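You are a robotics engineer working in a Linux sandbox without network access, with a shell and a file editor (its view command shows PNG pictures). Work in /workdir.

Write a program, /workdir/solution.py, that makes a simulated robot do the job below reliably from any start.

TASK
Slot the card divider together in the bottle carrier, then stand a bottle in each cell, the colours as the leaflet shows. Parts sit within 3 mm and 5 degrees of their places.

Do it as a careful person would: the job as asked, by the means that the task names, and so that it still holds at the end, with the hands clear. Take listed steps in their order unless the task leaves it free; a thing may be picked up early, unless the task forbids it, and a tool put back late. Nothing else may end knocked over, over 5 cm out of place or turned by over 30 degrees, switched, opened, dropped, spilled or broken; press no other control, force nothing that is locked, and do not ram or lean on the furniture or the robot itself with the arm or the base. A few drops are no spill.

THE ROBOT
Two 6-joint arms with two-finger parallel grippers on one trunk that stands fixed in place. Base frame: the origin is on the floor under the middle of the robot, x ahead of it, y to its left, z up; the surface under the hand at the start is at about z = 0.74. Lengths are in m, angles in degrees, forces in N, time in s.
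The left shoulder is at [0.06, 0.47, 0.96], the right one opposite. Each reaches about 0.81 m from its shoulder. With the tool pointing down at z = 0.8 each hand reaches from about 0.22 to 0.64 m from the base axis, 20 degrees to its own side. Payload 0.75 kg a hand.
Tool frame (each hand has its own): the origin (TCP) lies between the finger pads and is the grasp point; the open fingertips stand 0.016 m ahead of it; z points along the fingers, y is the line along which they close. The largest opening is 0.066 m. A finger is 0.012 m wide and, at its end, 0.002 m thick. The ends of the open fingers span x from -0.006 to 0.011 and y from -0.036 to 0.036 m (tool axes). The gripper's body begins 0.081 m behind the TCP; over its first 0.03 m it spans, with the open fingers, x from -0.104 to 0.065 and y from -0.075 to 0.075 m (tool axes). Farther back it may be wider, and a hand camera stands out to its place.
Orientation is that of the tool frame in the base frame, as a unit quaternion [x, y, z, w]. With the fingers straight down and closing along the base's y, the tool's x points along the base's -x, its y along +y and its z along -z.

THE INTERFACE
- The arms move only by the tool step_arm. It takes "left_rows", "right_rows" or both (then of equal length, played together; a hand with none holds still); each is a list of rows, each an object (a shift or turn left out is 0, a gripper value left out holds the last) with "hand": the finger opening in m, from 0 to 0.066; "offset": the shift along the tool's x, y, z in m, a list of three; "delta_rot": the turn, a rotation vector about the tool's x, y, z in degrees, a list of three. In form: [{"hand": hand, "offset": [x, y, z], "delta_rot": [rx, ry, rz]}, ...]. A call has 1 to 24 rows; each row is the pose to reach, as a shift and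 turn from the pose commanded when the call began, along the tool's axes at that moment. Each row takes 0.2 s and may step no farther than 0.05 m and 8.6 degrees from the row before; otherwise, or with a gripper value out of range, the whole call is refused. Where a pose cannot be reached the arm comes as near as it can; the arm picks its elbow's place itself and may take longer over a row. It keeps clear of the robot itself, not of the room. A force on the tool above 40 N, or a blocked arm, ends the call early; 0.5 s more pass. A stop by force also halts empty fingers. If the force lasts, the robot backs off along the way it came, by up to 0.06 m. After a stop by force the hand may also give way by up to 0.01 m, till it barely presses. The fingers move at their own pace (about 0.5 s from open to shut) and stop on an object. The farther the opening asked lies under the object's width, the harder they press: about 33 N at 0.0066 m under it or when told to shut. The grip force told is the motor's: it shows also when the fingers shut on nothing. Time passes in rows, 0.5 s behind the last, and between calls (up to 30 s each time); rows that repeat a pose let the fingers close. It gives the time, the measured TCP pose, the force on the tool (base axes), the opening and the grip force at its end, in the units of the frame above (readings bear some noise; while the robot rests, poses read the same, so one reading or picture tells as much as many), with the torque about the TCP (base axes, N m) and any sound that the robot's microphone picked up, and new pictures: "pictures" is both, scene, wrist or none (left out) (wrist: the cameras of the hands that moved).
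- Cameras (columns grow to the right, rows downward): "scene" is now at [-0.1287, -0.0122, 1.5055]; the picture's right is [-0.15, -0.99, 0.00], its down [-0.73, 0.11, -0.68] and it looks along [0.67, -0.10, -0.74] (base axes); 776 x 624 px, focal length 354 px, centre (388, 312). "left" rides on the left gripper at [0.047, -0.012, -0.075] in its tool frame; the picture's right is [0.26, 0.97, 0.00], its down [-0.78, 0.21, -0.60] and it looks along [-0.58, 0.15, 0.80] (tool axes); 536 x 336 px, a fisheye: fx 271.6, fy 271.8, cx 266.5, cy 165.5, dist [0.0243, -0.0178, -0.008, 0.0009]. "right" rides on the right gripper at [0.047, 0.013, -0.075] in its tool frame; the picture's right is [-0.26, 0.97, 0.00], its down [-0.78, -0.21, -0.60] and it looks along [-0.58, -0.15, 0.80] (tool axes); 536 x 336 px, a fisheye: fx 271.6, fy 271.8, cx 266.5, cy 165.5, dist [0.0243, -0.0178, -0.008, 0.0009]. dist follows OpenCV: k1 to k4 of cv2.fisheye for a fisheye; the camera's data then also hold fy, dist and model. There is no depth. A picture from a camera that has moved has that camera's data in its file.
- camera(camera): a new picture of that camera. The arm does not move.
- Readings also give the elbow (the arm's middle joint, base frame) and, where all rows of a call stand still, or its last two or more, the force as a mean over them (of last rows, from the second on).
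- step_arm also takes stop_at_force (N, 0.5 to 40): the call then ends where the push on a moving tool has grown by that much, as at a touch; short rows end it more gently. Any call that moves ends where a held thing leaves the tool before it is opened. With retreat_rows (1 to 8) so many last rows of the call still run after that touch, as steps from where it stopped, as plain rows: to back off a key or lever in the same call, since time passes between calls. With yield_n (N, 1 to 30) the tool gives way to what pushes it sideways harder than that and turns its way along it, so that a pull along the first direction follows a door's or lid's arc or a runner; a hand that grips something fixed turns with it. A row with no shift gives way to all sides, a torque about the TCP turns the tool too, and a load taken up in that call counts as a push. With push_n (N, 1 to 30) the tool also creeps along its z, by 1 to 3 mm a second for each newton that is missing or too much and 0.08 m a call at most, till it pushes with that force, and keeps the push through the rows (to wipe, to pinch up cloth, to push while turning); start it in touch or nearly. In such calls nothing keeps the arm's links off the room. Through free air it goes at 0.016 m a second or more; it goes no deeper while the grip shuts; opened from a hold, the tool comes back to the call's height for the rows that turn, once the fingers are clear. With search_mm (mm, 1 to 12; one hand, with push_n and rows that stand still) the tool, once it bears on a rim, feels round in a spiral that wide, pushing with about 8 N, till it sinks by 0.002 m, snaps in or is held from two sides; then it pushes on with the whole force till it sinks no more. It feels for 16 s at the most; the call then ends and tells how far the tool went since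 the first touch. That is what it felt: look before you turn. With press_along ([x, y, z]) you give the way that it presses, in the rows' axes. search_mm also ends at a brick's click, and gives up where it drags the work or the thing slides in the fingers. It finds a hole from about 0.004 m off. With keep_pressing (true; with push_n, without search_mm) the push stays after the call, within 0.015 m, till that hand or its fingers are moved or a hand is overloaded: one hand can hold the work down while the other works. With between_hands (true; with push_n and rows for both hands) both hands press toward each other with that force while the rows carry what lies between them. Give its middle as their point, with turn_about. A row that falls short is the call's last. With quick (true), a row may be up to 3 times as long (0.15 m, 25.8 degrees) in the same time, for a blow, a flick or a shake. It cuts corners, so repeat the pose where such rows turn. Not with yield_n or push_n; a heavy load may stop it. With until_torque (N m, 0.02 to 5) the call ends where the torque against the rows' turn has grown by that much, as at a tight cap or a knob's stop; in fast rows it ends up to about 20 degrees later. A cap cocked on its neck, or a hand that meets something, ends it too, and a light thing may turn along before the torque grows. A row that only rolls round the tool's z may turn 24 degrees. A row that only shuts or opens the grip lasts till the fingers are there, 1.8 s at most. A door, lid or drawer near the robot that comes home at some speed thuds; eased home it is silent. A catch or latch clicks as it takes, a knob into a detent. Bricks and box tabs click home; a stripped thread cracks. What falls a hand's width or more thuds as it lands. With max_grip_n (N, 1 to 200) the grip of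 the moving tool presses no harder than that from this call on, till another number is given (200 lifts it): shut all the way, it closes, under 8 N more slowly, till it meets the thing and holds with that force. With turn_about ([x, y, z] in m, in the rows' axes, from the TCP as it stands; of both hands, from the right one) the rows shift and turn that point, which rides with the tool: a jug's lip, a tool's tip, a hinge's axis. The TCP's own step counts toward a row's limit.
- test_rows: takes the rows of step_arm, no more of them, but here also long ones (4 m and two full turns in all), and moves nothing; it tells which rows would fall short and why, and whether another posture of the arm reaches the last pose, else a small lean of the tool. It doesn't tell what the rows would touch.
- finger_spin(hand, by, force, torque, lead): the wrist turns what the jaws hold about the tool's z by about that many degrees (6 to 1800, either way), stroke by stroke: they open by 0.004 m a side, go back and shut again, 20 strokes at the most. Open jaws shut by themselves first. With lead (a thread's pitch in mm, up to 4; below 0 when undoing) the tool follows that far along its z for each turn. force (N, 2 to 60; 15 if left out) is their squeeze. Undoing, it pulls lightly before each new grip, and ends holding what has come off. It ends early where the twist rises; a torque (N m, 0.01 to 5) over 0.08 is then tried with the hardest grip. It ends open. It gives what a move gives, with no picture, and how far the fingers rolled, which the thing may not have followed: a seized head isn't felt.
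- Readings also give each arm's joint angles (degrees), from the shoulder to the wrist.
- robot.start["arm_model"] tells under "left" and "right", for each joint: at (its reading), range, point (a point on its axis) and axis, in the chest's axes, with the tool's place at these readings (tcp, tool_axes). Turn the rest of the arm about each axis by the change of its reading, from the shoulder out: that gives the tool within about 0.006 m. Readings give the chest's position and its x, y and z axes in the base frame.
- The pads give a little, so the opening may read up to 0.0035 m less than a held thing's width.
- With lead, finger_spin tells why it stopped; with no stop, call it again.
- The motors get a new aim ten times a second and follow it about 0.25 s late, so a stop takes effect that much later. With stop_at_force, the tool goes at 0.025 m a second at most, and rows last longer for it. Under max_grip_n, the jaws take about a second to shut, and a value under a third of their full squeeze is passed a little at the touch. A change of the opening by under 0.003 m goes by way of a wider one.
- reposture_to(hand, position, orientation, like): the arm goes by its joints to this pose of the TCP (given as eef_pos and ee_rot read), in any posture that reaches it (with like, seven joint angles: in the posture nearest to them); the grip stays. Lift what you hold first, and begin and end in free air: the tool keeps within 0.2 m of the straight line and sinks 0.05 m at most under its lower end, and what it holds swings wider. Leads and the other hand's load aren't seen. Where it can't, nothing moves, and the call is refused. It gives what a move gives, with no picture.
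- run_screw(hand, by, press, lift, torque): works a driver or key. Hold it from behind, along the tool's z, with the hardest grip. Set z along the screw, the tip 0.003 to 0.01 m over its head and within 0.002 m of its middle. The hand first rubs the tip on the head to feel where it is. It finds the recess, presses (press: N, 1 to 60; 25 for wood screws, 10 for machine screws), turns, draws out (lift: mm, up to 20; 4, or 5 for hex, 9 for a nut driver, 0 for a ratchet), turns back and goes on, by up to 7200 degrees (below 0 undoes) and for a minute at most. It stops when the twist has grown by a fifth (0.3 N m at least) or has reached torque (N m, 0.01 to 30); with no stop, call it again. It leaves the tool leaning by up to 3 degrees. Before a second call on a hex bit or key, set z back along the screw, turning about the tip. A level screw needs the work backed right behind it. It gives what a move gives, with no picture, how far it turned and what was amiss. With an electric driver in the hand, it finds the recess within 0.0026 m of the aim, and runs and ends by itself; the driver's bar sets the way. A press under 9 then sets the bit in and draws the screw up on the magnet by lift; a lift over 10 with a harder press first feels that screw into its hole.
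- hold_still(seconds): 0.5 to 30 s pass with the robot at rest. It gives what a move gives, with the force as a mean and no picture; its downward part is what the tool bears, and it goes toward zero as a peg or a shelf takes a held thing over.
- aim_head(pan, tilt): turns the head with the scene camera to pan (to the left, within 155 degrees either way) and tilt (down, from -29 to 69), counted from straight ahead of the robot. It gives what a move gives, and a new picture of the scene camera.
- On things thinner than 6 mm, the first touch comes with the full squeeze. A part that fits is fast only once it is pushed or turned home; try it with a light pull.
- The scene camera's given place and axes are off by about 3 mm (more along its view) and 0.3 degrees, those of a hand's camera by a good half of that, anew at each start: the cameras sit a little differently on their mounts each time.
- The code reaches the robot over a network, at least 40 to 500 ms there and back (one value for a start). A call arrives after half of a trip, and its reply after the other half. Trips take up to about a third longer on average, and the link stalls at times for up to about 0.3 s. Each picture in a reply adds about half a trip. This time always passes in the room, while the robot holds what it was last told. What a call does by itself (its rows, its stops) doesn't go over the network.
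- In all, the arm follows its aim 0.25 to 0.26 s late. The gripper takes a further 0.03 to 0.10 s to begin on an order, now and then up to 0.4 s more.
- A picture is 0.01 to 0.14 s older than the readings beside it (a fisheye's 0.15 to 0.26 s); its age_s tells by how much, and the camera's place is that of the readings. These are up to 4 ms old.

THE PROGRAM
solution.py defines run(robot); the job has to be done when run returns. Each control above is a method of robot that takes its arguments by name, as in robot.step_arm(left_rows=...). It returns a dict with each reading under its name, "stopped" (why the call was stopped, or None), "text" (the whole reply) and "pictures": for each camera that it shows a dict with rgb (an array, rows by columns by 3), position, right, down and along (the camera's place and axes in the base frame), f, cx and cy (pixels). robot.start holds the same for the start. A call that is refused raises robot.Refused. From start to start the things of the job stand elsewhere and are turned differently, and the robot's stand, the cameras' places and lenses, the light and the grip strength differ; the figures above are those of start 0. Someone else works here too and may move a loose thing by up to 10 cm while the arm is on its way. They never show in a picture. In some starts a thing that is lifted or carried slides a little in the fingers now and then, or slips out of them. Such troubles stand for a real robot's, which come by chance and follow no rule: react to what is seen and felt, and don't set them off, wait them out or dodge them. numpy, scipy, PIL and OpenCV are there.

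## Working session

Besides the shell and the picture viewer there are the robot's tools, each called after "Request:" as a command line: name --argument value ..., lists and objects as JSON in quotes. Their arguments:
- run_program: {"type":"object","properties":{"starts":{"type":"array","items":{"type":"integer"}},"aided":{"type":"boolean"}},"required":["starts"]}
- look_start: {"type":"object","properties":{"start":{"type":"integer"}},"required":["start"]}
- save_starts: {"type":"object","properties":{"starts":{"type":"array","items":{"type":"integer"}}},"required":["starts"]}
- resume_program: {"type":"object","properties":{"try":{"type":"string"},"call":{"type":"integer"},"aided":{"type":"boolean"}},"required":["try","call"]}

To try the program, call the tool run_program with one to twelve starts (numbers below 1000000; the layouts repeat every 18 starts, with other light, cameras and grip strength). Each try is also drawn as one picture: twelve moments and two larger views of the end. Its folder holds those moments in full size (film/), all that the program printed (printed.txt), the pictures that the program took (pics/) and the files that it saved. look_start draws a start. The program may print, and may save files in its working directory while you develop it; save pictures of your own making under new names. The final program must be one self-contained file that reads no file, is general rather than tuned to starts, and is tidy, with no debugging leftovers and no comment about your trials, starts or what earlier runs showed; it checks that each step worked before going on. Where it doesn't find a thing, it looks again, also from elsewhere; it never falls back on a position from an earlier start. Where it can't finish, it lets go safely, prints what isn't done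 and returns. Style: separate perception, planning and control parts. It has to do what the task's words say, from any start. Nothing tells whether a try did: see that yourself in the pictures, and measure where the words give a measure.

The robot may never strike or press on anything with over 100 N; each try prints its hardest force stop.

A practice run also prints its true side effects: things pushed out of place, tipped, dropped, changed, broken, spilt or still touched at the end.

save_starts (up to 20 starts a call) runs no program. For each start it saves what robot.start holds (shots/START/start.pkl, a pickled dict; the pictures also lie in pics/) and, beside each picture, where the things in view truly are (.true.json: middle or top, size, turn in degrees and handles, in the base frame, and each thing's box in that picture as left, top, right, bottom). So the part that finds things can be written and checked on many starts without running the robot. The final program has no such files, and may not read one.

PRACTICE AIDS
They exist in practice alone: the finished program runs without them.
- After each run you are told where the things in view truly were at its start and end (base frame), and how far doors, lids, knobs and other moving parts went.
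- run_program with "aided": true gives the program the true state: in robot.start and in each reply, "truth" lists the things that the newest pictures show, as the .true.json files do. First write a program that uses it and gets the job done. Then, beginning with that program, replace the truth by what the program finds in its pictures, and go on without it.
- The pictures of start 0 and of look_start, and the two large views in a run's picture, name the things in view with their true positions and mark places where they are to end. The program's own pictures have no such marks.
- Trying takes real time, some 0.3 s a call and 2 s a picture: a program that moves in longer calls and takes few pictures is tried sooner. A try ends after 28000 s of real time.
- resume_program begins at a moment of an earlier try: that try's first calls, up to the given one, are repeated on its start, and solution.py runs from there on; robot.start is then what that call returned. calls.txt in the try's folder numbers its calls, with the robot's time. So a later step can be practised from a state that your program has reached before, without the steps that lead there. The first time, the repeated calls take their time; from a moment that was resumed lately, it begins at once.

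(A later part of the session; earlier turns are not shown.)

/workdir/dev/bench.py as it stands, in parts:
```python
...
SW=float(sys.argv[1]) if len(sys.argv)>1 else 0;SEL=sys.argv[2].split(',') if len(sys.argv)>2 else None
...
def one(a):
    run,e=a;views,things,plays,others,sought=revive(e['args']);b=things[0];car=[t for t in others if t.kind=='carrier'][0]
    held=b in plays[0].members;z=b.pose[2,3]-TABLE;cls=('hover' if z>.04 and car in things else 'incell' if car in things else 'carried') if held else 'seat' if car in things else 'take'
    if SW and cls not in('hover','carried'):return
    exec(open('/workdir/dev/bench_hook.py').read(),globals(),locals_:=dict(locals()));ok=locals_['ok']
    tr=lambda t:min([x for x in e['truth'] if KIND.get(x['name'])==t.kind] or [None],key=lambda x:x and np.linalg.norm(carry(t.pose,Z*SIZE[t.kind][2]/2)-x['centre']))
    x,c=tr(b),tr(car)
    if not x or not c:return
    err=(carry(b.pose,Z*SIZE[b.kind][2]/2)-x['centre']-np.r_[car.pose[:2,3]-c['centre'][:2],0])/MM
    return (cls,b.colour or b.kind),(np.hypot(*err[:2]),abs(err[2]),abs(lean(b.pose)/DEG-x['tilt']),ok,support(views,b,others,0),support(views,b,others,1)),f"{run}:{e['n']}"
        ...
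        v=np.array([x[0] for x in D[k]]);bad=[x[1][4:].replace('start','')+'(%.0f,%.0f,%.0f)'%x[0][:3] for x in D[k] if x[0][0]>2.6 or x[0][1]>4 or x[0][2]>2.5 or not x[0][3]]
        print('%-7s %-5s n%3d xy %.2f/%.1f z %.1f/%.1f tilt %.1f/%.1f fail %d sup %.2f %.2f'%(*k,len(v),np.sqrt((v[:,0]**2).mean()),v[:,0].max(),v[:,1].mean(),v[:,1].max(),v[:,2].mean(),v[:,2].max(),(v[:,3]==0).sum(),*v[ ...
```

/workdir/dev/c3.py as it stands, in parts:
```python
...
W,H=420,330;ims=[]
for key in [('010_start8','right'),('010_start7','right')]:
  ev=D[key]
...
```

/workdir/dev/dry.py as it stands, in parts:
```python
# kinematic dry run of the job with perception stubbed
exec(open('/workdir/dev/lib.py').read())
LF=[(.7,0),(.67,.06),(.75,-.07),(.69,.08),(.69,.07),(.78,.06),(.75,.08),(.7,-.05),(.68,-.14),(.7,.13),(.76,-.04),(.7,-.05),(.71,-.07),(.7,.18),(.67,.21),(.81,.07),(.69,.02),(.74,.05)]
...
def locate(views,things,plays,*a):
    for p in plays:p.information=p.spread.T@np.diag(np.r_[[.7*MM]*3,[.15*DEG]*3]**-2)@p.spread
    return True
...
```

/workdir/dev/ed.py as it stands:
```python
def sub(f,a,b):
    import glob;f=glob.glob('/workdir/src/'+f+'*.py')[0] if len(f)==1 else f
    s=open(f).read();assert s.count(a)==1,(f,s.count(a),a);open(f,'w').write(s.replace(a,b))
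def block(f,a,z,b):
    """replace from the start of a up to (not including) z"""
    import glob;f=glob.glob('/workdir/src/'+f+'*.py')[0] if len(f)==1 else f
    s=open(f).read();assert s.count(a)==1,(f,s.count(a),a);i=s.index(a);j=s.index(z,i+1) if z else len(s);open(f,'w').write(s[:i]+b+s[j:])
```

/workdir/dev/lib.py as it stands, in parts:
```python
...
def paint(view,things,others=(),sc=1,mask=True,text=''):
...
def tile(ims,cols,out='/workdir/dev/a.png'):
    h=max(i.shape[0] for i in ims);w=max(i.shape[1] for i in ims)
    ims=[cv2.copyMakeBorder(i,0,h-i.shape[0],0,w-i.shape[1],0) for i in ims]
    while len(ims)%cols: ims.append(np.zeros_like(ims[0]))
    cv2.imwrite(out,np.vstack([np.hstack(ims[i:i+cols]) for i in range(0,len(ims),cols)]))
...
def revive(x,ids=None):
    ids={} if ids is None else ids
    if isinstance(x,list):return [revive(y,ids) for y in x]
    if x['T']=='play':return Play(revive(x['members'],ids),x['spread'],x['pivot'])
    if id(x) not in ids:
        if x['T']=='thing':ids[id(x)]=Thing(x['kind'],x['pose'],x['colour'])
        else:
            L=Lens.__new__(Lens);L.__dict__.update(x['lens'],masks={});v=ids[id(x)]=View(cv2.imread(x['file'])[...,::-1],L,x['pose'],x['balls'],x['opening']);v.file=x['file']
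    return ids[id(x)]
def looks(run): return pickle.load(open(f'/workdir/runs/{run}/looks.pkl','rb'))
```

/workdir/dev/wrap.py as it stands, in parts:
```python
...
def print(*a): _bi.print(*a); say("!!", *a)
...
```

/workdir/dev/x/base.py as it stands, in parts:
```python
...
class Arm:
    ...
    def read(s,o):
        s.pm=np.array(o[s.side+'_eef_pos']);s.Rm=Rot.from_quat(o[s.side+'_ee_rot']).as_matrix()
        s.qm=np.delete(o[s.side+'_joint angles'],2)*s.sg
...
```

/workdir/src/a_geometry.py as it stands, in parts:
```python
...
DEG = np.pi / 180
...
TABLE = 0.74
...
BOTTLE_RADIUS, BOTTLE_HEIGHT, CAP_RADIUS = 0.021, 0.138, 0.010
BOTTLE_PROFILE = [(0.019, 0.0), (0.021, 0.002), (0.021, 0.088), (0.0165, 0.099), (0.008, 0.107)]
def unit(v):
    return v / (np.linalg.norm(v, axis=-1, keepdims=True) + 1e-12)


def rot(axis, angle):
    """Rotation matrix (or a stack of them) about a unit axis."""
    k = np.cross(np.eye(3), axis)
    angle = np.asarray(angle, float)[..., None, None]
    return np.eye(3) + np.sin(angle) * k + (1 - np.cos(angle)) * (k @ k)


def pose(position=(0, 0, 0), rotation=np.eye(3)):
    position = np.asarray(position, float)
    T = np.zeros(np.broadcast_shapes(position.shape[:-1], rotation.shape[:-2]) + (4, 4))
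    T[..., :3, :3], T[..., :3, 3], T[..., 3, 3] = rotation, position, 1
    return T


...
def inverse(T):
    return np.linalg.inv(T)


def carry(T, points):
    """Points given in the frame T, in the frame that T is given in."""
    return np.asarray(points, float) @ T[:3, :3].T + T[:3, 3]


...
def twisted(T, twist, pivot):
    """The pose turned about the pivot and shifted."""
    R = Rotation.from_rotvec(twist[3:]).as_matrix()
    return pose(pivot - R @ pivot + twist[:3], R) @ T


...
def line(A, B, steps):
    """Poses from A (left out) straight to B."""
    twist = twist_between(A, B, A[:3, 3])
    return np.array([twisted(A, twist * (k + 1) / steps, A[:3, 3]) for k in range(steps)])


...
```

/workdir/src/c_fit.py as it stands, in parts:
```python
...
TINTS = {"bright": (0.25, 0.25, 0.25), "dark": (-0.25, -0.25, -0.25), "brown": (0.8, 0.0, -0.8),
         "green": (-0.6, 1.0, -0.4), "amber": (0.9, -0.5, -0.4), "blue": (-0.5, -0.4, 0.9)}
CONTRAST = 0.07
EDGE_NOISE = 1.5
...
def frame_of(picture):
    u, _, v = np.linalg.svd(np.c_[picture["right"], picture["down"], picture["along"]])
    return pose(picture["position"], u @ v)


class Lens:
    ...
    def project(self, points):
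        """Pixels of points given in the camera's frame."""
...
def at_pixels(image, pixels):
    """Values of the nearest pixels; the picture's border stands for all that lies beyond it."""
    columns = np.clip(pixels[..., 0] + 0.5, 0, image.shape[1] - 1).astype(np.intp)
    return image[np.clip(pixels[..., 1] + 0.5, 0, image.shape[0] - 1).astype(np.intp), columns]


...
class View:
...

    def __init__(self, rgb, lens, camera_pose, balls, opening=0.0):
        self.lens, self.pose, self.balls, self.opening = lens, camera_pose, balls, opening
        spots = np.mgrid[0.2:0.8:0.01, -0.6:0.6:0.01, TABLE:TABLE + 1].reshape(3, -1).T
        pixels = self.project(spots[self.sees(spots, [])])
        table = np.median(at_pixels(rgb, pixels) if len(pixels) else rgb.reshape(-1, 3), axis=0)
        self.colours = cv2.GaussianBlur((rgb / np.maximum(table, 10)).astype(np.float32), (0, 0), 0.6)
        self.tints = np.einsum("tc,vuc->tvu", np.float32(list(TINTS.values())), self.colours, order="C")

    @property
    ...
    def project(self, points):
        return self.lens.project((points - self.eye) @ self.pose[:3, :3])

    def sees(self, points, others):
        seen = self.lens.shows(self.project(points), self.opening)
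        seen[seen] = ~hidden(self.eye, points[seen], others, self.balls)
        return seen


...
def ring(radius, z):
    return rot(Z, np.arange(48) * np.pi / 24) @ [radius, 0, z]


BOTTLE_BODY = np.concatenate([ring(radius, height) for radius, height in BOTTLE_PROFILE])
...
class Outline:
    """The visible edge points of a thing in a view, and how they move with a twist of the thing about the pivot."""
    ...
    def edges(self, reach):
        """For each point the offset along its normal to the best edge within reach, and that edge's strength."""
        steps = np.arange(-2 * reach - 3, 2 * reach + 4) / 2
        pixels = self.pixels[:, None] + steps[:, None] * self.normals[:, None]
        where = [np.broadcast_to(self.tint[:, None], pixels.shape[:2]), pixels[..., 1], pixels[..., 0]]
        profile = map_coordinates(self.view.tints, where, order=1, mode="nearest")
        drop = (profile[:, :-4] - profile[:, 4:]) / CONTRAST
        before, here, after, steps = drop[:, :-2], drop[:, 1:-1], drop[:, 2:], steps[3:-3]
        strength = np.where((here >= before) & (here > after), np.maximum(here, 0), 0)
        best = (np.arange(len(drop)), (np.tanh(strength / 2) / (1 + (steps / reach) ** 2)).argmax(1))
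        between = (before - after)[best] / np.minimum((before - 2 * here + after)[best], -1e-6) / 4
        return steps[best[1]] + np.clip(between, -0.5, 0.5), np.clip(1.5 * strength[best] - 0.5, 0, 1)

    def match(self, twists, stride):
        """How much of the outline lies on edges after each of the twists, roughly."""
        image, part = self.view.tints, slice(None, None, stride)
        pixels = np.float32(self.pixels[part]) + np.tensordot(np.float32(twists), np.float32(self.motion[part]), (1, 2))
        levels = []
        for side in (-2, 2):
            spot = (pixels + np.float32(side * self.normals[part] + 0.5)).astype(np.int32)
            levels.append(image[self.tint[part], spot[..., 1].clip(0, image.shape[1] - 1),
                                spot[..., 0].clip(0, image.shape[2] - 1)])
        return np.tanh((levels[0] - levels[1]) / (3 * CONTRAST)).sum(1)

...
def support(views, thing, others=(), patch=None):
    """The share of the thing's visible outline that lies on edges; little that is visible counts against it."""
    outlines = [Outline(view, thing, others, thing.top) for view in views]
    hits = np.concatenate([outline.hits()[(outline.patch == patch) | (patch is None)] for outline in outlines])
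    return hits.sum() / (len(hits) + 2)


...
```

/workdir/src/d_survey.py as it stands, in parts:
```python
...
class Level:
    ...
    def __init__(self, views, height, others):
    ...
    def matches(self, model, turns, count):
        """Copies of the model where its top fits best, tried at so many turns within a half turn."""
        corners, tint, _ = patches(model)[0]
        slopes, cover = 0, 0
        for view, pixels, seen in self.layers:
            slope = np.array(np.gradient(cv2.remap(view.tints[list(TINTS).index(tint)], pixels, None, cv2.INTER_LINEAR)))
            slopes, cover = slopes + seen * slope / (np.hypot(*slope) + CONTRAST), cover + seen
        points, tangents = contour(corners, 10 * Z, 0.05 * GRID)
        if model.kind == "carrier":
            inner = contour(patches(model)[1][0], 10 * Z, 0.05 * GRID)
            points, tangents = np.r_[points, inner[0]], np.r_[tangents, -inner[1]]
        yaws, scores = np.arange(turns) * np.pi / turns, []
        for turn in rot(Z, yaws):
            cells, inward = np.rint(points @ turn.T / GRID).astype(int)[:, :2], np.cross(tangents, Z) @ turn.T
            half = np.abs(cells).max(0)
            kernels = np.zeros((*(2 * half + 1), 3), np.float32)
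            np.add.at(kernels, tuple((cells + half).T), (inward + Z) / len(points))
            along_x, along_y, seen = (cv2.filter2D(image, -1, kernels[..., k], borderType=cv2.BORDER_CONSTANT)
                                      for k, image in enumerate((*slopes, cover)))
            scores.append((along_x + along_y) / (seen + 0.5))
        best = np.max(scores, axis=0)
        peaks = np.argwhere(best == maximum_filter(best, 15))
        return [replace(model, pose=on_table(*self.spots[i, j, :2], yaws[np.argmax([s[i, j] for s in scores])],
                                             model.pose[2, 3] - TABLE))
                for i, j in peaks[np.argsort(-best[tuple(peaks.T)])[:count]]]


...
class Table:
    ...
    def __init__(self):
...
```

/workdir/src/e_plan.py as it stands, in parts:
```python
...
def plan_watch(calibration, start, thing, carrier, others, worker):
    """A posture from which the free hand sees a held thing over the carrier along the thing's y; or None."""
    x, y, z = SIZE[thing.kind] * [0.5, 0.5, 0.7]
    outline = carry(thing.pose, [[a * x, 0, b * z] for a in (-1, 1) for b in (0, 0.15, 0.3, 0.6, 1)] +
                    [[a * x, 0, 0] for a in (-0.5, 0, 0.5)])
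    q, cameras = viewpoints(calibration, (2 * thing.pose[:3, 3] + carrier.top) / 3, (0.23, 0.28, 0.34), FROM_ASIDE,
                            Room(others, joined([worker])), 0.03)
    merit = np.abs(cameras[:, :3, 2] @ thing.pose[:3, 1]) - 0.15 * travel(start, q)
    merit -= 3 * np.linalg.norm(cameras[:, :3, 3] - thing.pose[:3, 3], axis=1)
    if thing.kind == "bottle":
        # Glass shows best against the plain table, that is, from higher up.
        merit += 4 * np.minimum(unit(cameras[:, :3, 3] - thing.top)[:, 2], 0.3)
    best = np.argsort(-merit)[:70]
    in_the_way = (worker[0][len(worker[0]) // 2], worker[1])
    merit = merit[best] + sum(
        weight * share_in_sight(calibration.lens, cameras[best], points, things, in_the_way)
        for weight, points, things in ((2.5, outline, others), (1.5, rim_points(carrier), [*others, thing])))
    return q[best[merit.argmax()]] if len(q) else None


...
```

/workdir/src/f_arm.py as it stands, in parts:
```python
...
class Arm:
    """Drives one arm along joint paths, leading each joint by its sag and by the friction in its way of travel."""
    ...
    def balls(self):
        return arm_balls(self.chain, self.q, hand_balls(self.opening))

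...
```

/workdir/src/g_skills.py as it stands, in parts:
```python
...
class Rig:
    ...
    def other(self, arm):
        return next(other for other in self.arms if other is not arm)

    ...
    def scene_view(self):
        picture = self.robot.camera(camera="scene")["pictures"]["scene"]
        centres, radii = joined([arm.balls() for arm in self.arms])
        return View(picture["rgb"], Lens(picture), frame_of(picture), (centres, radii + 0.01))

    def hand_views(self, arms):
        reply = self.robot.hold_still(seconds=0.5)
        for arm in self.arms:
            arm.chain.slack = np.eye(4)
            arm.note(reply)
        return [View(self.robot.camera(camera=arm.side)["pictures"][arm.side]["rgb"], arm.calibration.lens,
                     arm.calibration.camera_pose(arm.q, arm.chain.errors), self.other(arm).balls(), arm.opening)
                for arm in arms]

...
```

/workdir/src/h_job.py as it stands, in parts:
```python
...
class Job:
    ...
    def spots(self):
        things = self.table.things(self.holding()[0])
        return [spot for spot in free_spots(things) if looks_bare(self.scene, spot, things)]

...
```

View /workdir/dev/a.png

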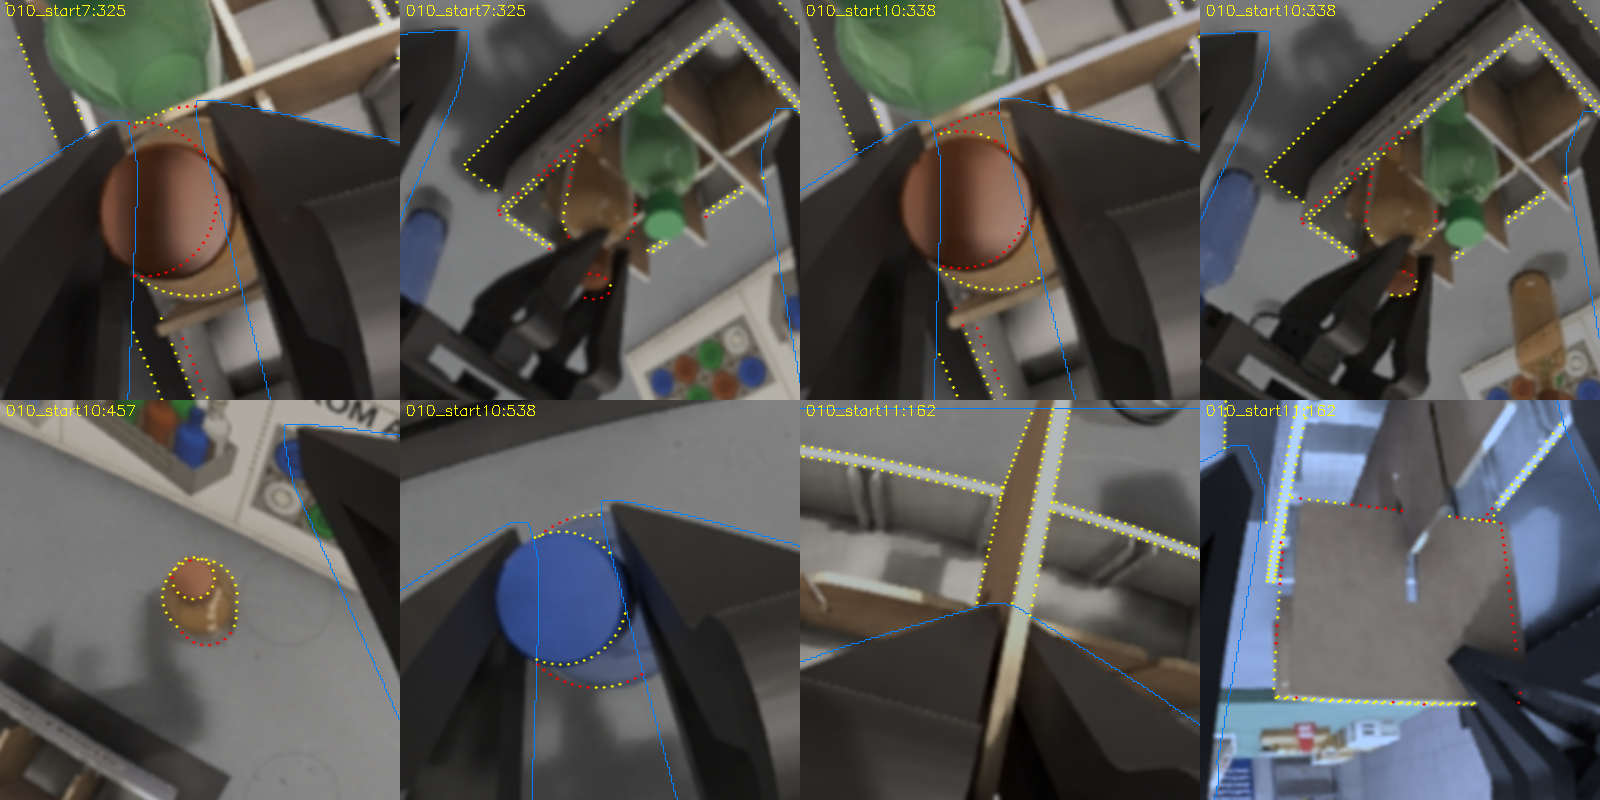

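```bash
cd /workdir/dev && cat > t8.py <<'EOF'
from lib import *
import collections
D=collections.defaultdict(list);N=[];rng=np.random.default_rng(0)
for run in ['010_start%d'%i for i in (0,6,7,8,9,10,11)]:
    for e in looks(run):
        if e['what']!='look' or not e['ok'] or e['args'][1][0]['kind']!='bottle':continue
        views,things,plays,others,sought=revive(e['after']);b=things[0]
        if b in plays[0].members:continue
        for v in views:
            o=Outline(v,b,others,b.top);s=o.patch==0
            D[b.colour].append(at_pixels(v.colours,o.pixels[s]-1.5*o.normals[s])-at_pixels(v.colours,o.pixels[s]+1.5*o.normals[s]))
            p=rng.uniform([50,20],[480,150],(60,2));N.append(at_pixels(v.colours,p)-at_pixels(v.colours,p+[2,0]))
N=np.concatenate(N);W=unit(rng.normal(size=(4000,3)))
noise=lambda W:np.percentile(np.abs(N@W.T),92,axis=0)
print({k:round(float(noise(np.array(w))),3) for k,w in TINTS.items()})
W*=(0.025/noise(W))[:,None]
for c in D:
    d=np.concatenate(D[c])*.8;sc=lambda W:np.clip(1.5*d@W.T/CONTRAST-.5,0,1).mean(0)
    s=sc(W);print(c,len(d),'now',sc(np.array(TINTS.get(c,TINTS['bright']))),[(W[i],round(float(s[i]),2)) for i in np.argsort(-s)[:3]])
EOF
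python3 t8.py
```

```text
{'bright': 0.074, 'dark': 0.074, 'brown': 0.015, 'green': 0.007, 'amber': 0.013, 'blue': 0.014}
green 1234 now 0.5346912528745831 [(array([-2.09,  1.85,  0.21]), 0.81), (array([-2.24,  2.39, -0.22]), 0.81), (array([-2.02,  1.64,  0.35]), 0.81)]
amber 1409 now 0.4333932370617553 [(array([ 1.91, -3.16,  1.18]), 0.97), (array([ 1.5 , -2.77,  1.16]), 0.95), (array([ 2.32, -3.25,  0.92]), 0.95)]
clear 1411 now 0.9162607154997239 [(array([0.04, 0.03, 0.18]), 0.78), (array([ 0.06, -0.02,  0.2 ]), 0.78), (array([ 0.09, -0.01,  0.17]), 0.78)]
blue 1392 now 0.8860079398402231 [(array([-0.36, -1.47,  1.86]), 0.94), (array([-0.9, -0.8,  1.7]), 0.94), (array([-0.29, -1.68,  1.93]), 0.94)]
```

```bash
cd /workdir/dev && cat > t9.py <<'EOF'
from lib import *
L=[]
for e in looks('010_start11'):
    if e['what']!='look':continue
    views,things,plays,others,sought=revive(e['after'])
    for v in views:
        if 'right' not in v.file:continue
        rgb=cv2.imread(v.file)[...,::-1];spots = np.mgrid[0.2:0.8:0.01, -0.6:0.6:0.01, TABLE:TABLE + 1].reshape(3, -1).T
        a,b=(at_pixels(rgb,v.project(spots[v.sees(spots,o)])) for o in ([],others))
        L.append(f"{e['n']}:{np.median(a,0).astype(int)}{np.median(b,0).astype(int)}{len(b)}")
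print(*L[::2],sep='  ')
EOF
python3 t9.py
```

```text
9:[174 174 175][174 174 175]2203  16:[188 188 189][188 188 189]3517  22:[166 164 165][166 164 165]3987  28:[173 173 174][173 174 174]1863  34:[166 167 167][166 167 168]2668  60:[166 164 165][169 169 170]3046  65:[172 172 173][174 175 177]2572  71:[179 179 180][179 181 182]2578  101:[130 134 116][180 181 183]1191  117:[150 139 149][170 171 172]1312  124:[162 153 161][165 166 167]1296  137:[192 193 194][192 193 194]1079  162:[172 144 110][172 172 173]874  175:[165 154 153][172 172 173]1505  184:[156 156 157][173 174 176]521  197:[159 159 160][162 163 164]1590  230:[175 176 177][177 178 179]1632  244:[163 163 163][169 170 171]563  267:[154 146 145][165 165 166]1544  282:[180 179 178][186 186 187]1596  292:[162 163 165][164 165 167]1767  307:[171 172 172][171 172 174]1183  323:[174 175 176][175 176 178]1586  338:[166 167 167][167 168 169]1585  344:[167 168 170][169 170 172]1290  362:[160 161 160][163 164 165]720  376:[178 179 180][178 179 181]3131  388:[172 173 173][172 174 175]1151  404:[172 173 173][173 175 176]1511  410:[167 167 169][169 170 172]1302  426:[158 158 160][159 160 161]786  438:[180 181 183][181 183 184]1433  452:[175 175 177][175 176 177]2466  465:[178 179 180][178 179 181]1426  477:[163 164 166][164 165 167]1582  489:[164 166 165][164 165 167]1020  500:[153 154 152][154 155 157]624  518:[149 150 149][149 151 152]621  529:[177 178 179][177 178 179]3253  543:[156 156 158][157 159 160]1195  562:[154 154 155][156 157 158]1197  575:[148 148 150][148 149 150]927  589:[162 164 165][163 165 166]2646  601:[160 160 161][160 161 163]1016  614:[159 160 161][160 161 163]713  629:[160 160 161][160 162 163]697
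```

```bash
cd /workdir/dev && cp -r ../src /tmp/src_010 && python3 - <<'EOF'
from ed import *
sub('b','''         "green": (-0.6, 1.0, -0.4), "amber": (0.9, -0.5, -0.4), "blue": (-0.5, -0.4, 0.9)}
''','x') if 0 else None
sub('c','''         "green": (-0.6, 1.0, -0.4), "amber": (0.9, -0.5, -0.4), "blue": (-0.5, -0.4, 0.9)}
''','''         "green": (-0.6, 1.0, -0.4), "amber": (0.9, -0.5, -0.4), "blue": (-0.5, -0.4, 0.9),
         "green cap": (-2.0, 1.8, 0.2), "amber cap": (1.8, -3.0, 1.2), "blue cap": (-0.7, -0.9, 1.6)}
# Clear glass has no tint, but the thick foot of a bottle shows as a dark line.
CHANNELS = [*TINTS, "dark line"]
''')
sub('c','def __init__(self, rgb, lens, camera_pose, balls, opening=0.0):','def __init__(self, rgb, lens, camera_pose, things, balls, opening=0.0):')
sub('c','self.sees(spots, [])','self.sees(spots, things)')
sub('c','''        self.tints = np.einsum("tc,vuc->tvu", np.float32(list(TINTS.values())), self.colours, order="C")
''','''        lines = cv2.morphologyEx(np.log(self.colours.mean(2) + 0.12), cv2.MORPH_BLACKHAT,
                                 cv2.getStructuringElement(cv2.MORPH_ELLIPSE, (7, 7)))
        self.channels = np.array([*(self.colours @ np.float32(tint) for tint in TINTS.values()), LG * lines])
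''')
sub('c','CONTRAST = 0.07','import os\nLG=float(os.environ.get("LG",.7));LC=float(os.environ.get("LC",.005))\nCONTRAST = 0.07')
sub('c','''    if thing.kind == "bottle":
        cap, glass = ("bright", "dark") if thing.colour == "clear" else (thing.colour,) * 2
        return [(ring(CAP_RADIUS, z), cap, np.inf), (BOTTLE_BODY, glass, BOTTLE_PROFILE[-2][1])]
''','''    if thing.colour == "clear":
        return [(ring(CAP_RADIUS, z), "bright", np.inf), (BOTTLE_BODY, "dark line", LC)]
    if thing.kind == "bottle":
        return [(ring(CAP_RADIUS, z), thing.colour + " cap", np.inf), (BOTTLE_BODY, thing.colour, BOTTLE_PROFILE[-2][1])]
''')
sub('c','list(TINTS).index(tint)','CHANNELS.index(tint)')
sub('c','self.view.tints, where','self.view.channels, where')
sub('c','image, part = self.view.tints','image, part = self.view.channels')
sub('d','view.tints[list(TINTS).index(tint)]','view.channels[CHANNELS.index(tint)]')
sub('g','frame_of(picture), (centres','frame_of(picture), self.table.things(), (centres')
sub('g','''arm.chain.errors), self.other(arm).balls(), arm.opening)
                for arm in arms]''','''arm.chain.errors), self.table.things(),
                     self.other(arm).balls(), arm.opening) for arm in arms]''')
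sub('/workdir/dev/lib.py',"    ids={} if ids is None else ids\n","""    if ids is None:
        ids={'o':[]}
        if isinstance(x,list):ids['o']=revive(x[3] if len(x)==5 else x[1],ids)
""")
sub('/workdir/dev/lib.py',"x['pose'],x['balls']","x['pose'],ids['o'],x['balls']")
EOF
cat > bench_hook.py <<'EOF'
if held and b.kind=='bottle':
    lp=plays[-1]
    if SW: b.pose=twisted(b.pose,unit(lp.spread[:,4])*SW*DEG*(-1)**e['n'],lp.pivot)
    if cls=='hover':lp.spread[:,4]*=float(os.environ.get('WS',1))
ok=locate(views,things,plays,others,sought)
EOF
export OMP_NUM_THREADS=1; python3 bench.py 0 bottle; for lc in .005 .09; do for lg in .5 1; do echo LC $lc LG $lg; LC=$lc LG=$lg WS=3 python3 bench.py 7 clear | grep hover;LC=$lc LG=$lg WS=3 python3 bench.py 0 clear | grep -v "take\|carried"; done; done
```

```text
carried amber n  4 xy 1.18/1.4 z 0.7/0.9 tilt 0.5/0.6 fail 0 sup 0.73 0.87 0
carried blue  n  5 xy 3.07/5.2 z 1.5/2.0 tilt 1.5/4.5 fail 0 sup 0.84 0.72 2 10:538(5,2,4) 6:321(4,2,1)
carried clear n  5 xy 11.22/24.9 z 3.7/12.2 tilt 4.4/19.6 fail 0 sup 0.81 0.00 1 0:371(25,12,20)
carried green n  1 xy 1.16/1.2 z 0.8/0.8 tilt 0.7/0.7 fail 0 sup 0.56 0.87 0
hover   amber n 24 xy 0.84/1.9 z 0.7/1.6 tilt 0.6/2.4 fail 0 sup 0.74 0.67 0
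hover   blue  n 21 xy 1.30/2.1 z 0.7/3.7 tilt 0.6/1.3 fail 0 sup 0.76 0.71 0
hover   clear n 26 xy 5.71/17.5 z 1.5/8.7 tilt 2.0/14.3 fail 0 sup 0.79 0.58 3 0:348(17,7,14) 0:354(17,9,14) 0:359(15,7,12)
hover   green n 20 xy 0.90/1.7 z 0.5/1.6 tilt 0.5/0.9 fail 0 sup 0.71 0.80 0
incell  amber n 16 xy 0.84/1.6 z 0.5/1.4 tilt 0.7/2.8 fail 0 sup 0.82 0.58 1 7:348(1,0,3)
incell  blue  n 12 xy 1.02/1.7 z 0.6/1.3 tilt 0.5/1.0 fail 0 sup 0.79 0.79 0
incell  clear n 16 xy 0.99/1.5 z 1.1/2.0 tilt 0.6/0.9 fail 0 sup 0.83 0.00 0
incell  green n 15 xy 0.93/1.3 z 0.7/2.1 tilt 0.5/1.0 fail 0 sup 0.72 0.84 0
seat    amber n 14 xy 0.67/1.1 z 0.0/0.0 tilt 0.0/0.0 fail 0 sup 0.88 0.67 0
seat    blue  n 12 xy 0.82/1.3 z 0.0/0.0 tilt 0.0/0.0 fail 0 sup 0.83 0.92 0
seat    clear n 16 xy 0.55/1.0 z 0.0/0.0 tilt 0.0/0.0 fail 0 sup 0.86 0.00 0
seat    green n 15 xy 0.67/1.1 z 0.0/0.0 tilt 0.0/0.0 fail 0 sup 0.76 0.94 0
take    amber n 38 xy 1.23/3.6 z 0.0/0.0 tilt 0.0/0.0 fail 0 sup 0.90 0.92 1 10:457(4,0,0)
take    blue  n 36 xy 1.09/1.9 z 0.0/0.0 tilt 0.0/0.0 fail 0 sup 0.80 0.88 0
take    clear n 37 xy 5.17/30.2 z 1.3/47.0 tilt 2.4/90.0 fail 1 sup 0.82 0.00 4 0:377(30,47,90) 7:612(3,0,0) 7:615(3,0,0)
take    green n 27 xy 1.14/2.5 z 0.0/0.0 tilt 0.0/0.0 fail 0 sup 0.59 0.92 0
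LC .005 LG .5
hover   clear n 26 xy 7.05/24.7 z 1.1/8.4 tilt 2.0/12.0 fail 0 sup 0.79 0.55 7 0:348(22,7,12) 0:354(25,8,8) 10:593(7,0,7)
hover   clear n 26 xy 4.71/14.6 z 1.4/8.2 tilt 1.8/11.9 fail 0 sup 0.80 0.60 4 0:348(13,7,11) 0:354(15,8,12) 0:359(12,7,10)
incell  clear n 16 xy 0.99/1.5 z 1.1/2.0 tilt 0.6/0.9 fail 0 sup 0.83 0.00 0
seat    clear n 16 xy 0.55/1.0 z 0.0/0.0 tilt 0.0/0.0 fail 0 sup 0.86 0.00 0
LC .005 LG 1
hover   clear n 26 xy 6.33/21.7 z 1.1/8.5 tilt 2.0/13.4 fail 0 sup 0.80 0.60 6 0:348(20,7,13) 0:354(22,8,10) 10:593(7,0,6)
hover   clear n 26 xy 4.72/14.6 z 1.4/8.2 tilt 1.8/11.9 fail 0 sup 0.79 0.62 4 0:348(13,7,11) 0:354(15,8,12) 0:359(12,7,10)
incell  clear n 16 xy 0.99/1.5 z 1.1/2.0 tilt 0.6/0.9 fail 0 sup 0.83 0.00 0
seat    clear n 16 xy 0.55/1.0 z 0.0/0.0 tilt 0.0/0.0 fail 0 sup 0.86 0.00 0
LC .09 LG .5
hover   clear n 26 xy 7.68/27.7 z 1.1/8.9 tilt 1.6/7.9 fail 0 sup 0.80 0.36 7 0:317(3,0,1) 0:348(28,6,7) 0:354(25,9,8)
hover   clear n 26 xy 4.97/17.3 z 1.4/7.9 tilt 1.8/14.1 fail 0 sup 0.80 0.39 3 0:348(17,8,14) 0:354(14,8,11) 0:359(11,7,10)
incell  clear n 16 xy 1.13/1.9 z 1.1/2.1 tilt 0.6/1.0 fail 0 sup 0.83 0.03 0
seat    clear n 16 xy 0.56/1.0 z 0.0/0.0 tilt 0.0/0.0 fail 0 sup 0.86 0.03 0
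LC .09 LG 1
hover   clear n 26 xy 7.59/27.9 z 1.2/9.0 tilt 1.4/7.9 fail 0 sup 0.78 0.49 6 0:317(3,0,1) 0:348(28,6,7) 0:354(25,9,8)
hover   clear n 26 xy 4.96/17.2 z 1.4/8.0 tilt 1.8/13.9 fail 0 sup 0.80 0.51 4 0:348(17,8,14) 0:354(14,8,11) 0:359(11,7,10)
incell  clear n 16 xy 1.36/2.3 z 1.0/2.0 tilt 0.6/0.9 fail 0 sup 0.84 0.11 0
seat    clear n 16 xy 0.57/1.0 z 0.0/0.0 tilt 0.0/0.0 fail 0 sup 0.86 0.09 0
```

```bash
cd /workdir/dev && sed -i 's/\*bad\[:3\]/*bad[:int(os.environ.get("NB",3))]/' bench.py && export OMP_NUM_THREADS=1; NB=9 WS=3 python3 bench.py 7 bottle | grep hover; cat > sl.py <<'EOF'
"""sl.py scale cols run:n ...: refit stored looks with the current source and draw them"""
from lib import *
import os
sc=float(sys.argv[1]);ims=[];SW=float(os.environ.get('SW',0))
for a in sys.argv[3:]:
    run,n=a.split(':');e=[e for e in looks(run) if e['n']==int(n) and e['what']=='look'][-1];views,things,plays,others,sought=revive(e['after' if os.environ.get('AFTER') else 'args'])
    b=things[0];car=[t for t in others if t.kind=='carrier'][0];ok=e['ok']
    held=b in plays[0].members;z=b.pose[2,3]-TABLE;cls=('hover' if z>.04 and car in things else 'incell' if car in things else 'carried') if held else 'seat' if car in things else 'take'
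    if not os.environ.get('AFTER'):exec(open('/workdir/dev/bench_hook.py').read())
    print(a,ok,[(t.name,[round(float(support([v],t,others)),2) for v in views]) for t in things])
    for v in views:
        im=paint(v,things,others,sc);c=(v.project((things[0].top+things[0].pose[:3,3])/2)*sc).astype(int);x=np.clip(c[0]-200,0,im.shape[1]-400);y=np.clip(c[1]-200,0,max(im.shape[0]-400,0))
        im=im[y:y+400,x:x+400].copy();cv2.putText(im,a,(5,15),0,.5,(0,255,255));ims.append(im)
tile(ims,int(sys.argv[2]))
EOF
```

```text
hover   amber n 24 xy 0.90/1.9 z 0.6/1.7 tilt 0.5/1.2 fail 0 sup 0.74 0.68 0
hover   blue  n 21 xy 1.31/2.1 z 0.8/3.6 tilt 0.6/1.3 fail 0 sup 0.76 0.71 0
hover   clear n 26 xy 6.54/21.5 z 1.1/8.3 tilt 2.2/12.8 fail 0 sup 0.80 0.56 7 0:348(21,7,13) 0:354(22,8,10) 10:593(7,0,6) 10:598(7,1,6) 11:388(5,0,4) 8:593(3,1,2) 9:554(6,1,5)
hover   green n 20 xy 0.94/1.9 z 0.5/1.6 tilt 0.5/0.8 fail 0 sup 0.71 0.79 0
```

```bash
cd /workdir/dev && SW=7 WS=3 python3 sl.py 2 4 010_start10:593 010_start11:388 010_start8:593 010_start9:554 | cut -c1-70
```

```text
010_start10:593 True [('clear bottle', [0.82, 0.3]), ('carrier', [0.25
010_start11:388 True [('clear bottle', [0.93, 0.28]), ('carrier', [0.9
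010_start8:593 True [('clear bottle', [0.89, 0.77]), ('carrier', [0.95
010_start9:554 True [('clear bottle', [0.74, 0.38]), ('carrier', [0.88
```

View /workdir/dev/a.png

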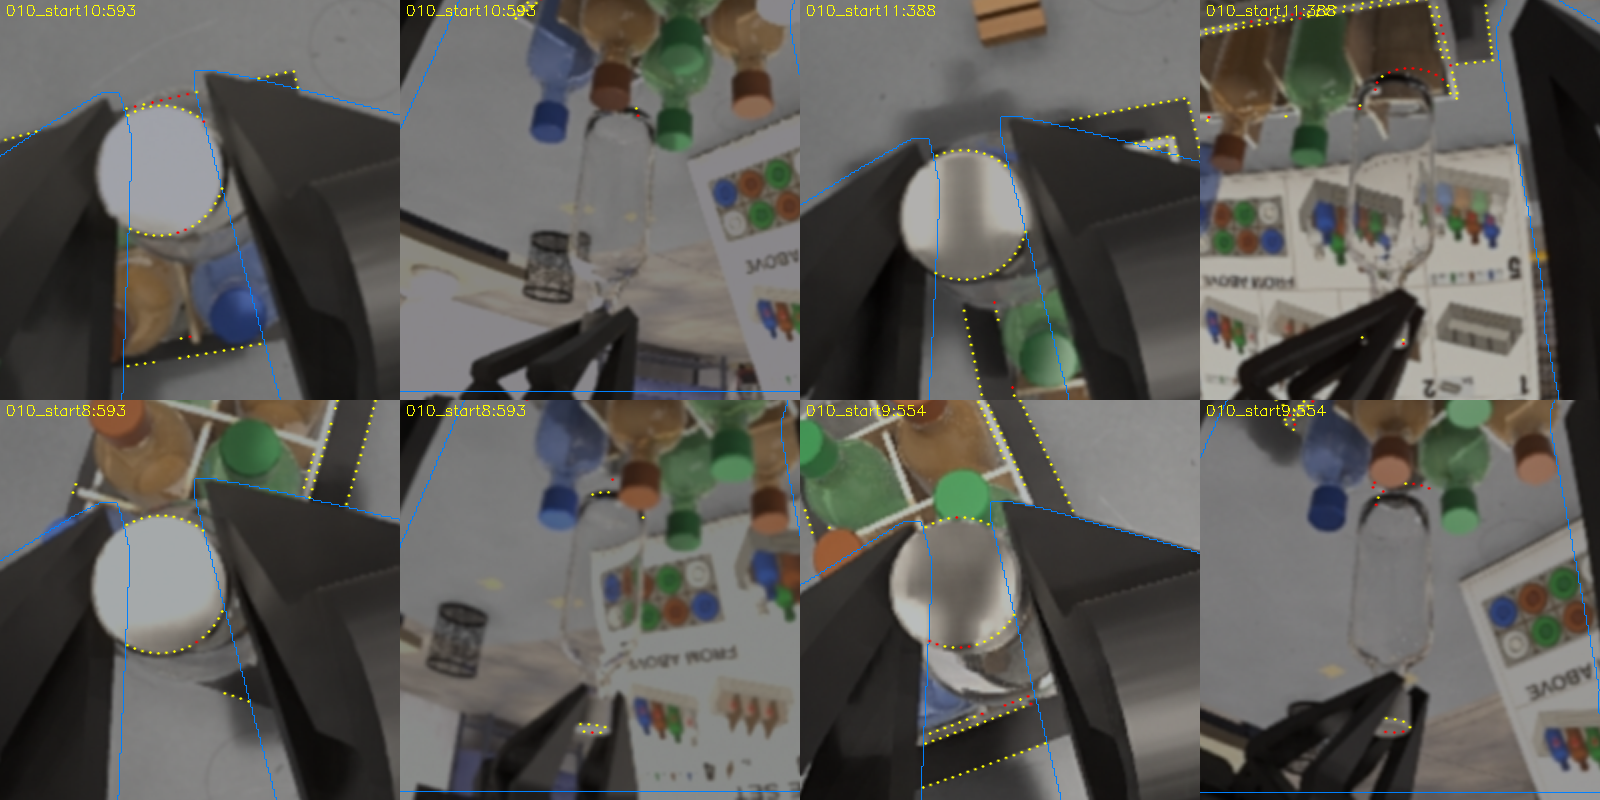

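```bash
cd /workdir/dev && python3 - <<'EOF'
from ed import *
block('c','def coarse_search','@dataclass(eq=False)\nclass Play','''def principal_travel(slopes):
    """The pixels that points travel, on average, along each principal direction of the unknowns; and these."""
    return np.linalg.svd(slopes.reshape(-1, slopes.shape[-1]) / np.sqrt(len(slopes)), full_matrices=False)[1:]


def coarse_search(outlines, motions):
    """The values of unit normal unknowns that best lay the outlines on edges; motions map them to twists."""
    slopes = [outline.motion @ motion for outline, motion in zip(outlines, motions)]
    stride, random = sum(map(len, slopes)) // 140 + 1, np.random.default_rng(0)
    # Steps are tried that nearly keep one outline in place, and such that nearly keep all.
    gaits = [principal_travel(part) for part in slopes if 10 <= len(part) < sum(map(len, slopes))]
    gaits.append(principal_travel(np.concatenate(slopes)))

    def merit(values):
        flat = values.reshape(-1, values.shape[-1])
        match = sum(outline.match(flat @ motion.T, stride) for outline, motion in zip(outlines, motions))
        return (match - 0.5 * (flat ** 2).sum(1)).reshape(values.shape[:-1])

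    count = int(np.clip(30 * np.prod(np.maximum(gaits[-1][0] / 1.5, 1)), 200, 40000))
    values = 1.2 * random.normal(size=(count, len(gaits[-1][0])))
    values = values[np.argsort(-merit(values))[:8 + count // 800]]
    for pixels, (travels, axes) in itertools.product((3, 3, 2, 2, 1, 1, 0.5), gaits):
        steps = random.normal(size=(len(values), 40, len(travels))) / np.sqrt(4 + 2 * (travels / pixels) ** 2) @ axes
        steps[:, 0] = 0
        merits = merit(values[:, None] + steps)
        values = values + steps[np.arange(len(values)), merits.argmax(1)]
    return values[merits.max(1).argmax()]


''')
EOF
export OMP_NUM_THREADS=1; for sw in 0 7 12; do NB=9 WS=3 python3 bench.py $sw bottle | grep hover; done
```

```text
hover   amber n 24 xy 0.87/1.9 z 0.7/1.7 tilt 0.6/2.4 fail 0 sup 0.74 0.67 0
hover   blue  n 21 xy 1.31/2.1 z 0.7/3.6 tilt 0.6/1.5 fail 0 sup 0.76 0.71 0
hover   clear n 26 xy 4.74/14.9 z 1.4/8.2 tilt 1.8/12.2 fail 0 sup 0.80 0.61 4 0:348(13,7,11) 0:354(15,8,12) 0:359(12,7,10) 8:593(3,1,1)
hover   green n 20 xy 0.91/1.7 z 0.5/1.6 tilt 0.5/0.9 fail 0 sup 0.71 0.80 0
hover   amber n 24 xy 0.91/1.9 z 0.6/1.7 tilt 0.5/1.3 fail 0 sup 0.75 0.68 0
hover   blue  n 21 xy 1.31/2.1 z 0.8/3.6 tilt 0.6/1.3 fail 0 sup 0.76 0.71 0
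hover   clear n 26 xy 6.43/21.6 z 1.1/8.5 tilt 2.0/12.6 fail 0 sup 0.79 0.59 6 0:348(21,7,13) 0:354(22,8,10) 10:593(7,0,6) 10:598(7,1,6) 11:388(5,0,4) 8:593(3,1,2)
hover   green n 20 xy 0.94/1.9 z 0.5/1.5 tilt 0.5/0.9 fail 0 sup 0.71 0.80 0
hover   amber n 24 xy 1.26/4.2 z 0.6/1.6 tilt 0.6/2.4 fail 0 sup 0.75 0.67 1 8:327(4,0,2)
hover   blue  n 21 xy 1.26/2.1 z 0.8/2.6 tilt 0.5/1.4 fail 0 sup 0.76 0.71 0
hover   clear n 26 xy 13.32/34.5 z 1.2/7.1 tilt 6.6/11.6 fail 0 sup 0.79 0.21 23 0:305(3,0,3) 0:311(7,0,5) 0:317(8,0,5) 0:331(3,0,3) 0:348(34,3,1) 0:354(31,7,3) 10:397(5,2,3) 10:593(12,2,11) 10:598(12,1,11)
hover   green n 20 xy 0.95/1.9 z 0.5/1.5 tilt 0.5/0.9 fail 0 sup 0.71 0.80 0
```

```bash
cd /workdir/dev && cat > c6.py <<'EOF'
from lib import *
D=pickle.load(open('ctl.pkl','rb'))
R=[]
for k,(key,ev) in enumerate(D.items()):
    c0=None
    for i,e in enumerate(x for x in ev if x['cs'] is not None):
        cs=np.r_[[c0 if c0 is not None else e['cs'][0]],e['cs']];c0=cs[-1]
        lead=(cs[-1]+Arm.SAG*e['g']-e['q']);last=(cs[-1]-cs[max(len(cs)-4,1)])/DEG
        ok=(np.abs(last)>.5)&(len(cs)>3)&(not e['touch'] or e['w']>.01)
        res=np.where(ok,lead-np.sign(last)*(Arm.FRICTION+Arm.FRICTION_PER_LOAD*np.abs(e['g'])),np.nan)/DEG
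        R.append(np.c_[np.full(6,k),res,np.ones(6),e['g'],np.sign(last),np.sign(last)*np.abs(e['g']),-e['J'][2]*(.0167<e['w']<.0205),(cs[-1]-cs[-2])/DEG])
R=np.array(R)
print('const g sign sign|g| load speed')
for j in range(6):
    A=R[:,j];A=A[np.abs(A[:,1])<1.3];x=np.linalg.lstsq(A[:,2:],A[:,1],rcond=1e-4)[0];r=A[:,1]-A[:,2:]@x
    print(j+1,x.round(3).tolist(),'%.3f %.3f'%(A[:,1].std(),r.std()))
    ks=[k for k in np.unique(A[:,0]) if (A[:,0]==k).sum()>40]
    print('   mean',np.array([r[A[:,0]==k].mean() for k in ks]),'\n   fric',np.array([(r*A[:,4])[A[:,0]==k].mean() for k in ks]))
EOF
python3 c6.py
```

```text
const g sign sign|g| load speed
1 [0.012, -0.0, 0.003, 0.0, 0.0, 0.005] 0.144 0.144
   mean [ 0.02 -0.02  0.02 -0.02  0.02 -0.03 -0.   -0.03 -0.01] 
   fric [ 0.02 -0.1   0.04  0.03 -0.01  0.04  0.08 -0.01 -0.02]
2 [0.001, -0.004, 0.021, -0.002, -0.105, 0.051] 0.240 0.233
   mean [-0.06  0.03 -0.05  0.04 -0.04  0.05 -0.05 -0.02 -0.05  0.01  0.11  0.01 -0.05  0.01] 
   fric [-0.02  0.01 -0.01 -0.04 -0.    0.01  0.01  0.01 -0.02  0.03  0.01 -0.06 -0.    0.  ]
3 [-0.056, 0.013, 0.192, -0.05, -0.38, 0.082] 0.376 0.359
   mean [ 0.18  0.05  0.08 -0.05  0.12 -0.12  0.02  0.    0.09 -0.04 -0.14  0.03  0.04  0.  ] 
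   fric [ 0.01 -0.01 -0.02  0.06 -0.   -0.05 -0.01  0.01 -0.04  0.02 -0.07  0.04 -0.05 -0.02]
4 [0.021, -0.054, -0.013, -0.047, -0.856, 0.067] 0.225 0.213
   mean [ 0.06  0.02 -0.01  0.09  0.02  0.01 -0.07 -0.02 -0.02 -0.06 -0.01 -0.03  0.02  0.03] 
   fric [ 0.1  -0.02  0.04  0.05 -0.    0.03 -0.04 -0.   -0.   -0.04  0.02 -0.06  0.06 -0.  ]
5 [0.013, 0.077, -0.027, -0.049, 0.006, 0.059] 0.268 0.267
   mean [-0.14  0.01 -0.04  0.02 -0.07  0.1   0.02 -0.04 -0.02 -0.01  0.09  0.01 -0.02 -0.05] 
   fric [-0.02  0.03  0.02 -0.03 -0.01  0.02 -0.04 -0.02 -0.05 -0.01  0.03  0.06 -0.    0.03]
6 [-0.005, -1.56, 0.0, -0.314, 0.0, 0.043] 0.287 0.275
   mean [-0.07 -0.04 -0.06 -0.05 -0.1   0.08  0.01  0.05  0.    0.06 -0.05 -0.02  0.01  0.  ] 
   fric [ 0.05 -0.05  0.01  0.08  0.02 -0.06 -0.06 -0.02  0.06 -0.06  0.07  0.   -0.03 -0.01]
```

```bash
cd /workdir/dev && cat > t10.py <<'EOF'
from lib import *
C=[]
for run in ('010_start11','010_start9','010_start7','010_start8'):
  for e in looks(run):
    if e['what']!='look' or e['args'][1][0]['kind'] not in('long','short') or len(e['args'][0])<2:continue
    views,things,plays,others,sought=revive(e['after']);car=[t for t in others if t.kind=='carrier'][0]
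    for v in views:
        for G in [pose([x,s*.0485,.055],rot(Z,0 if s>0 else np.pi)) for x in(-.05,0,.05) for s in(-1,1)]+[pose([s*.0985,0,.055],rot(Z,-s*np.pi/2)) for s in(-1,1)]:
            T=car.pose@G;eye=carry(inverse(T),v.eye)
            if v.sees(carry(T,[[a,-.006,b] for a in(-.012,.012) for b in(.002,-.015)]),others).all():C.append((np.linalg.norm(eye),unit(eye),v,T))
ims=[]
def draw(c):
    d,u,v,T=c;p=v.project(carry(T,[0,-.002,-.008]));k=d*v.lens.focal[0]**-1*9000;M=np.array([[k,0,190-k*p[0]],[0,k,190-k*p[1]]])
    im=cv2.warpAffine(np.clip(v.colours**.7*170,0,255).astype(np.uint8)[...,::-1],M,(380,380),flags=cv2.INTER_CUBIC)
    for y,col in((0,(0,0,255)),(-.004,(0,255,0))):
        for q in v.project(carry(T,[[x,y,z] for x in(-.008,-.004,0,.004,.008) for z in(0,-.005,-.01,-.015)])):cv2.circle(im,tuple((M@[*q,1]).round().astype(int)),1,col,-1)
    cv2.putText(im,str(u),(3,12),0,.45,(0,255,255));ims.append(im)
C.sort(key=lambda c:c[0])
for c in [c for c in C if c[1][2]>.9][:3]+[c for c in C if c[1][1]<-.62][:3]:draw(c)
tile(ims,3)
EOF
python3 t10.py
```

```text
(no output)
```

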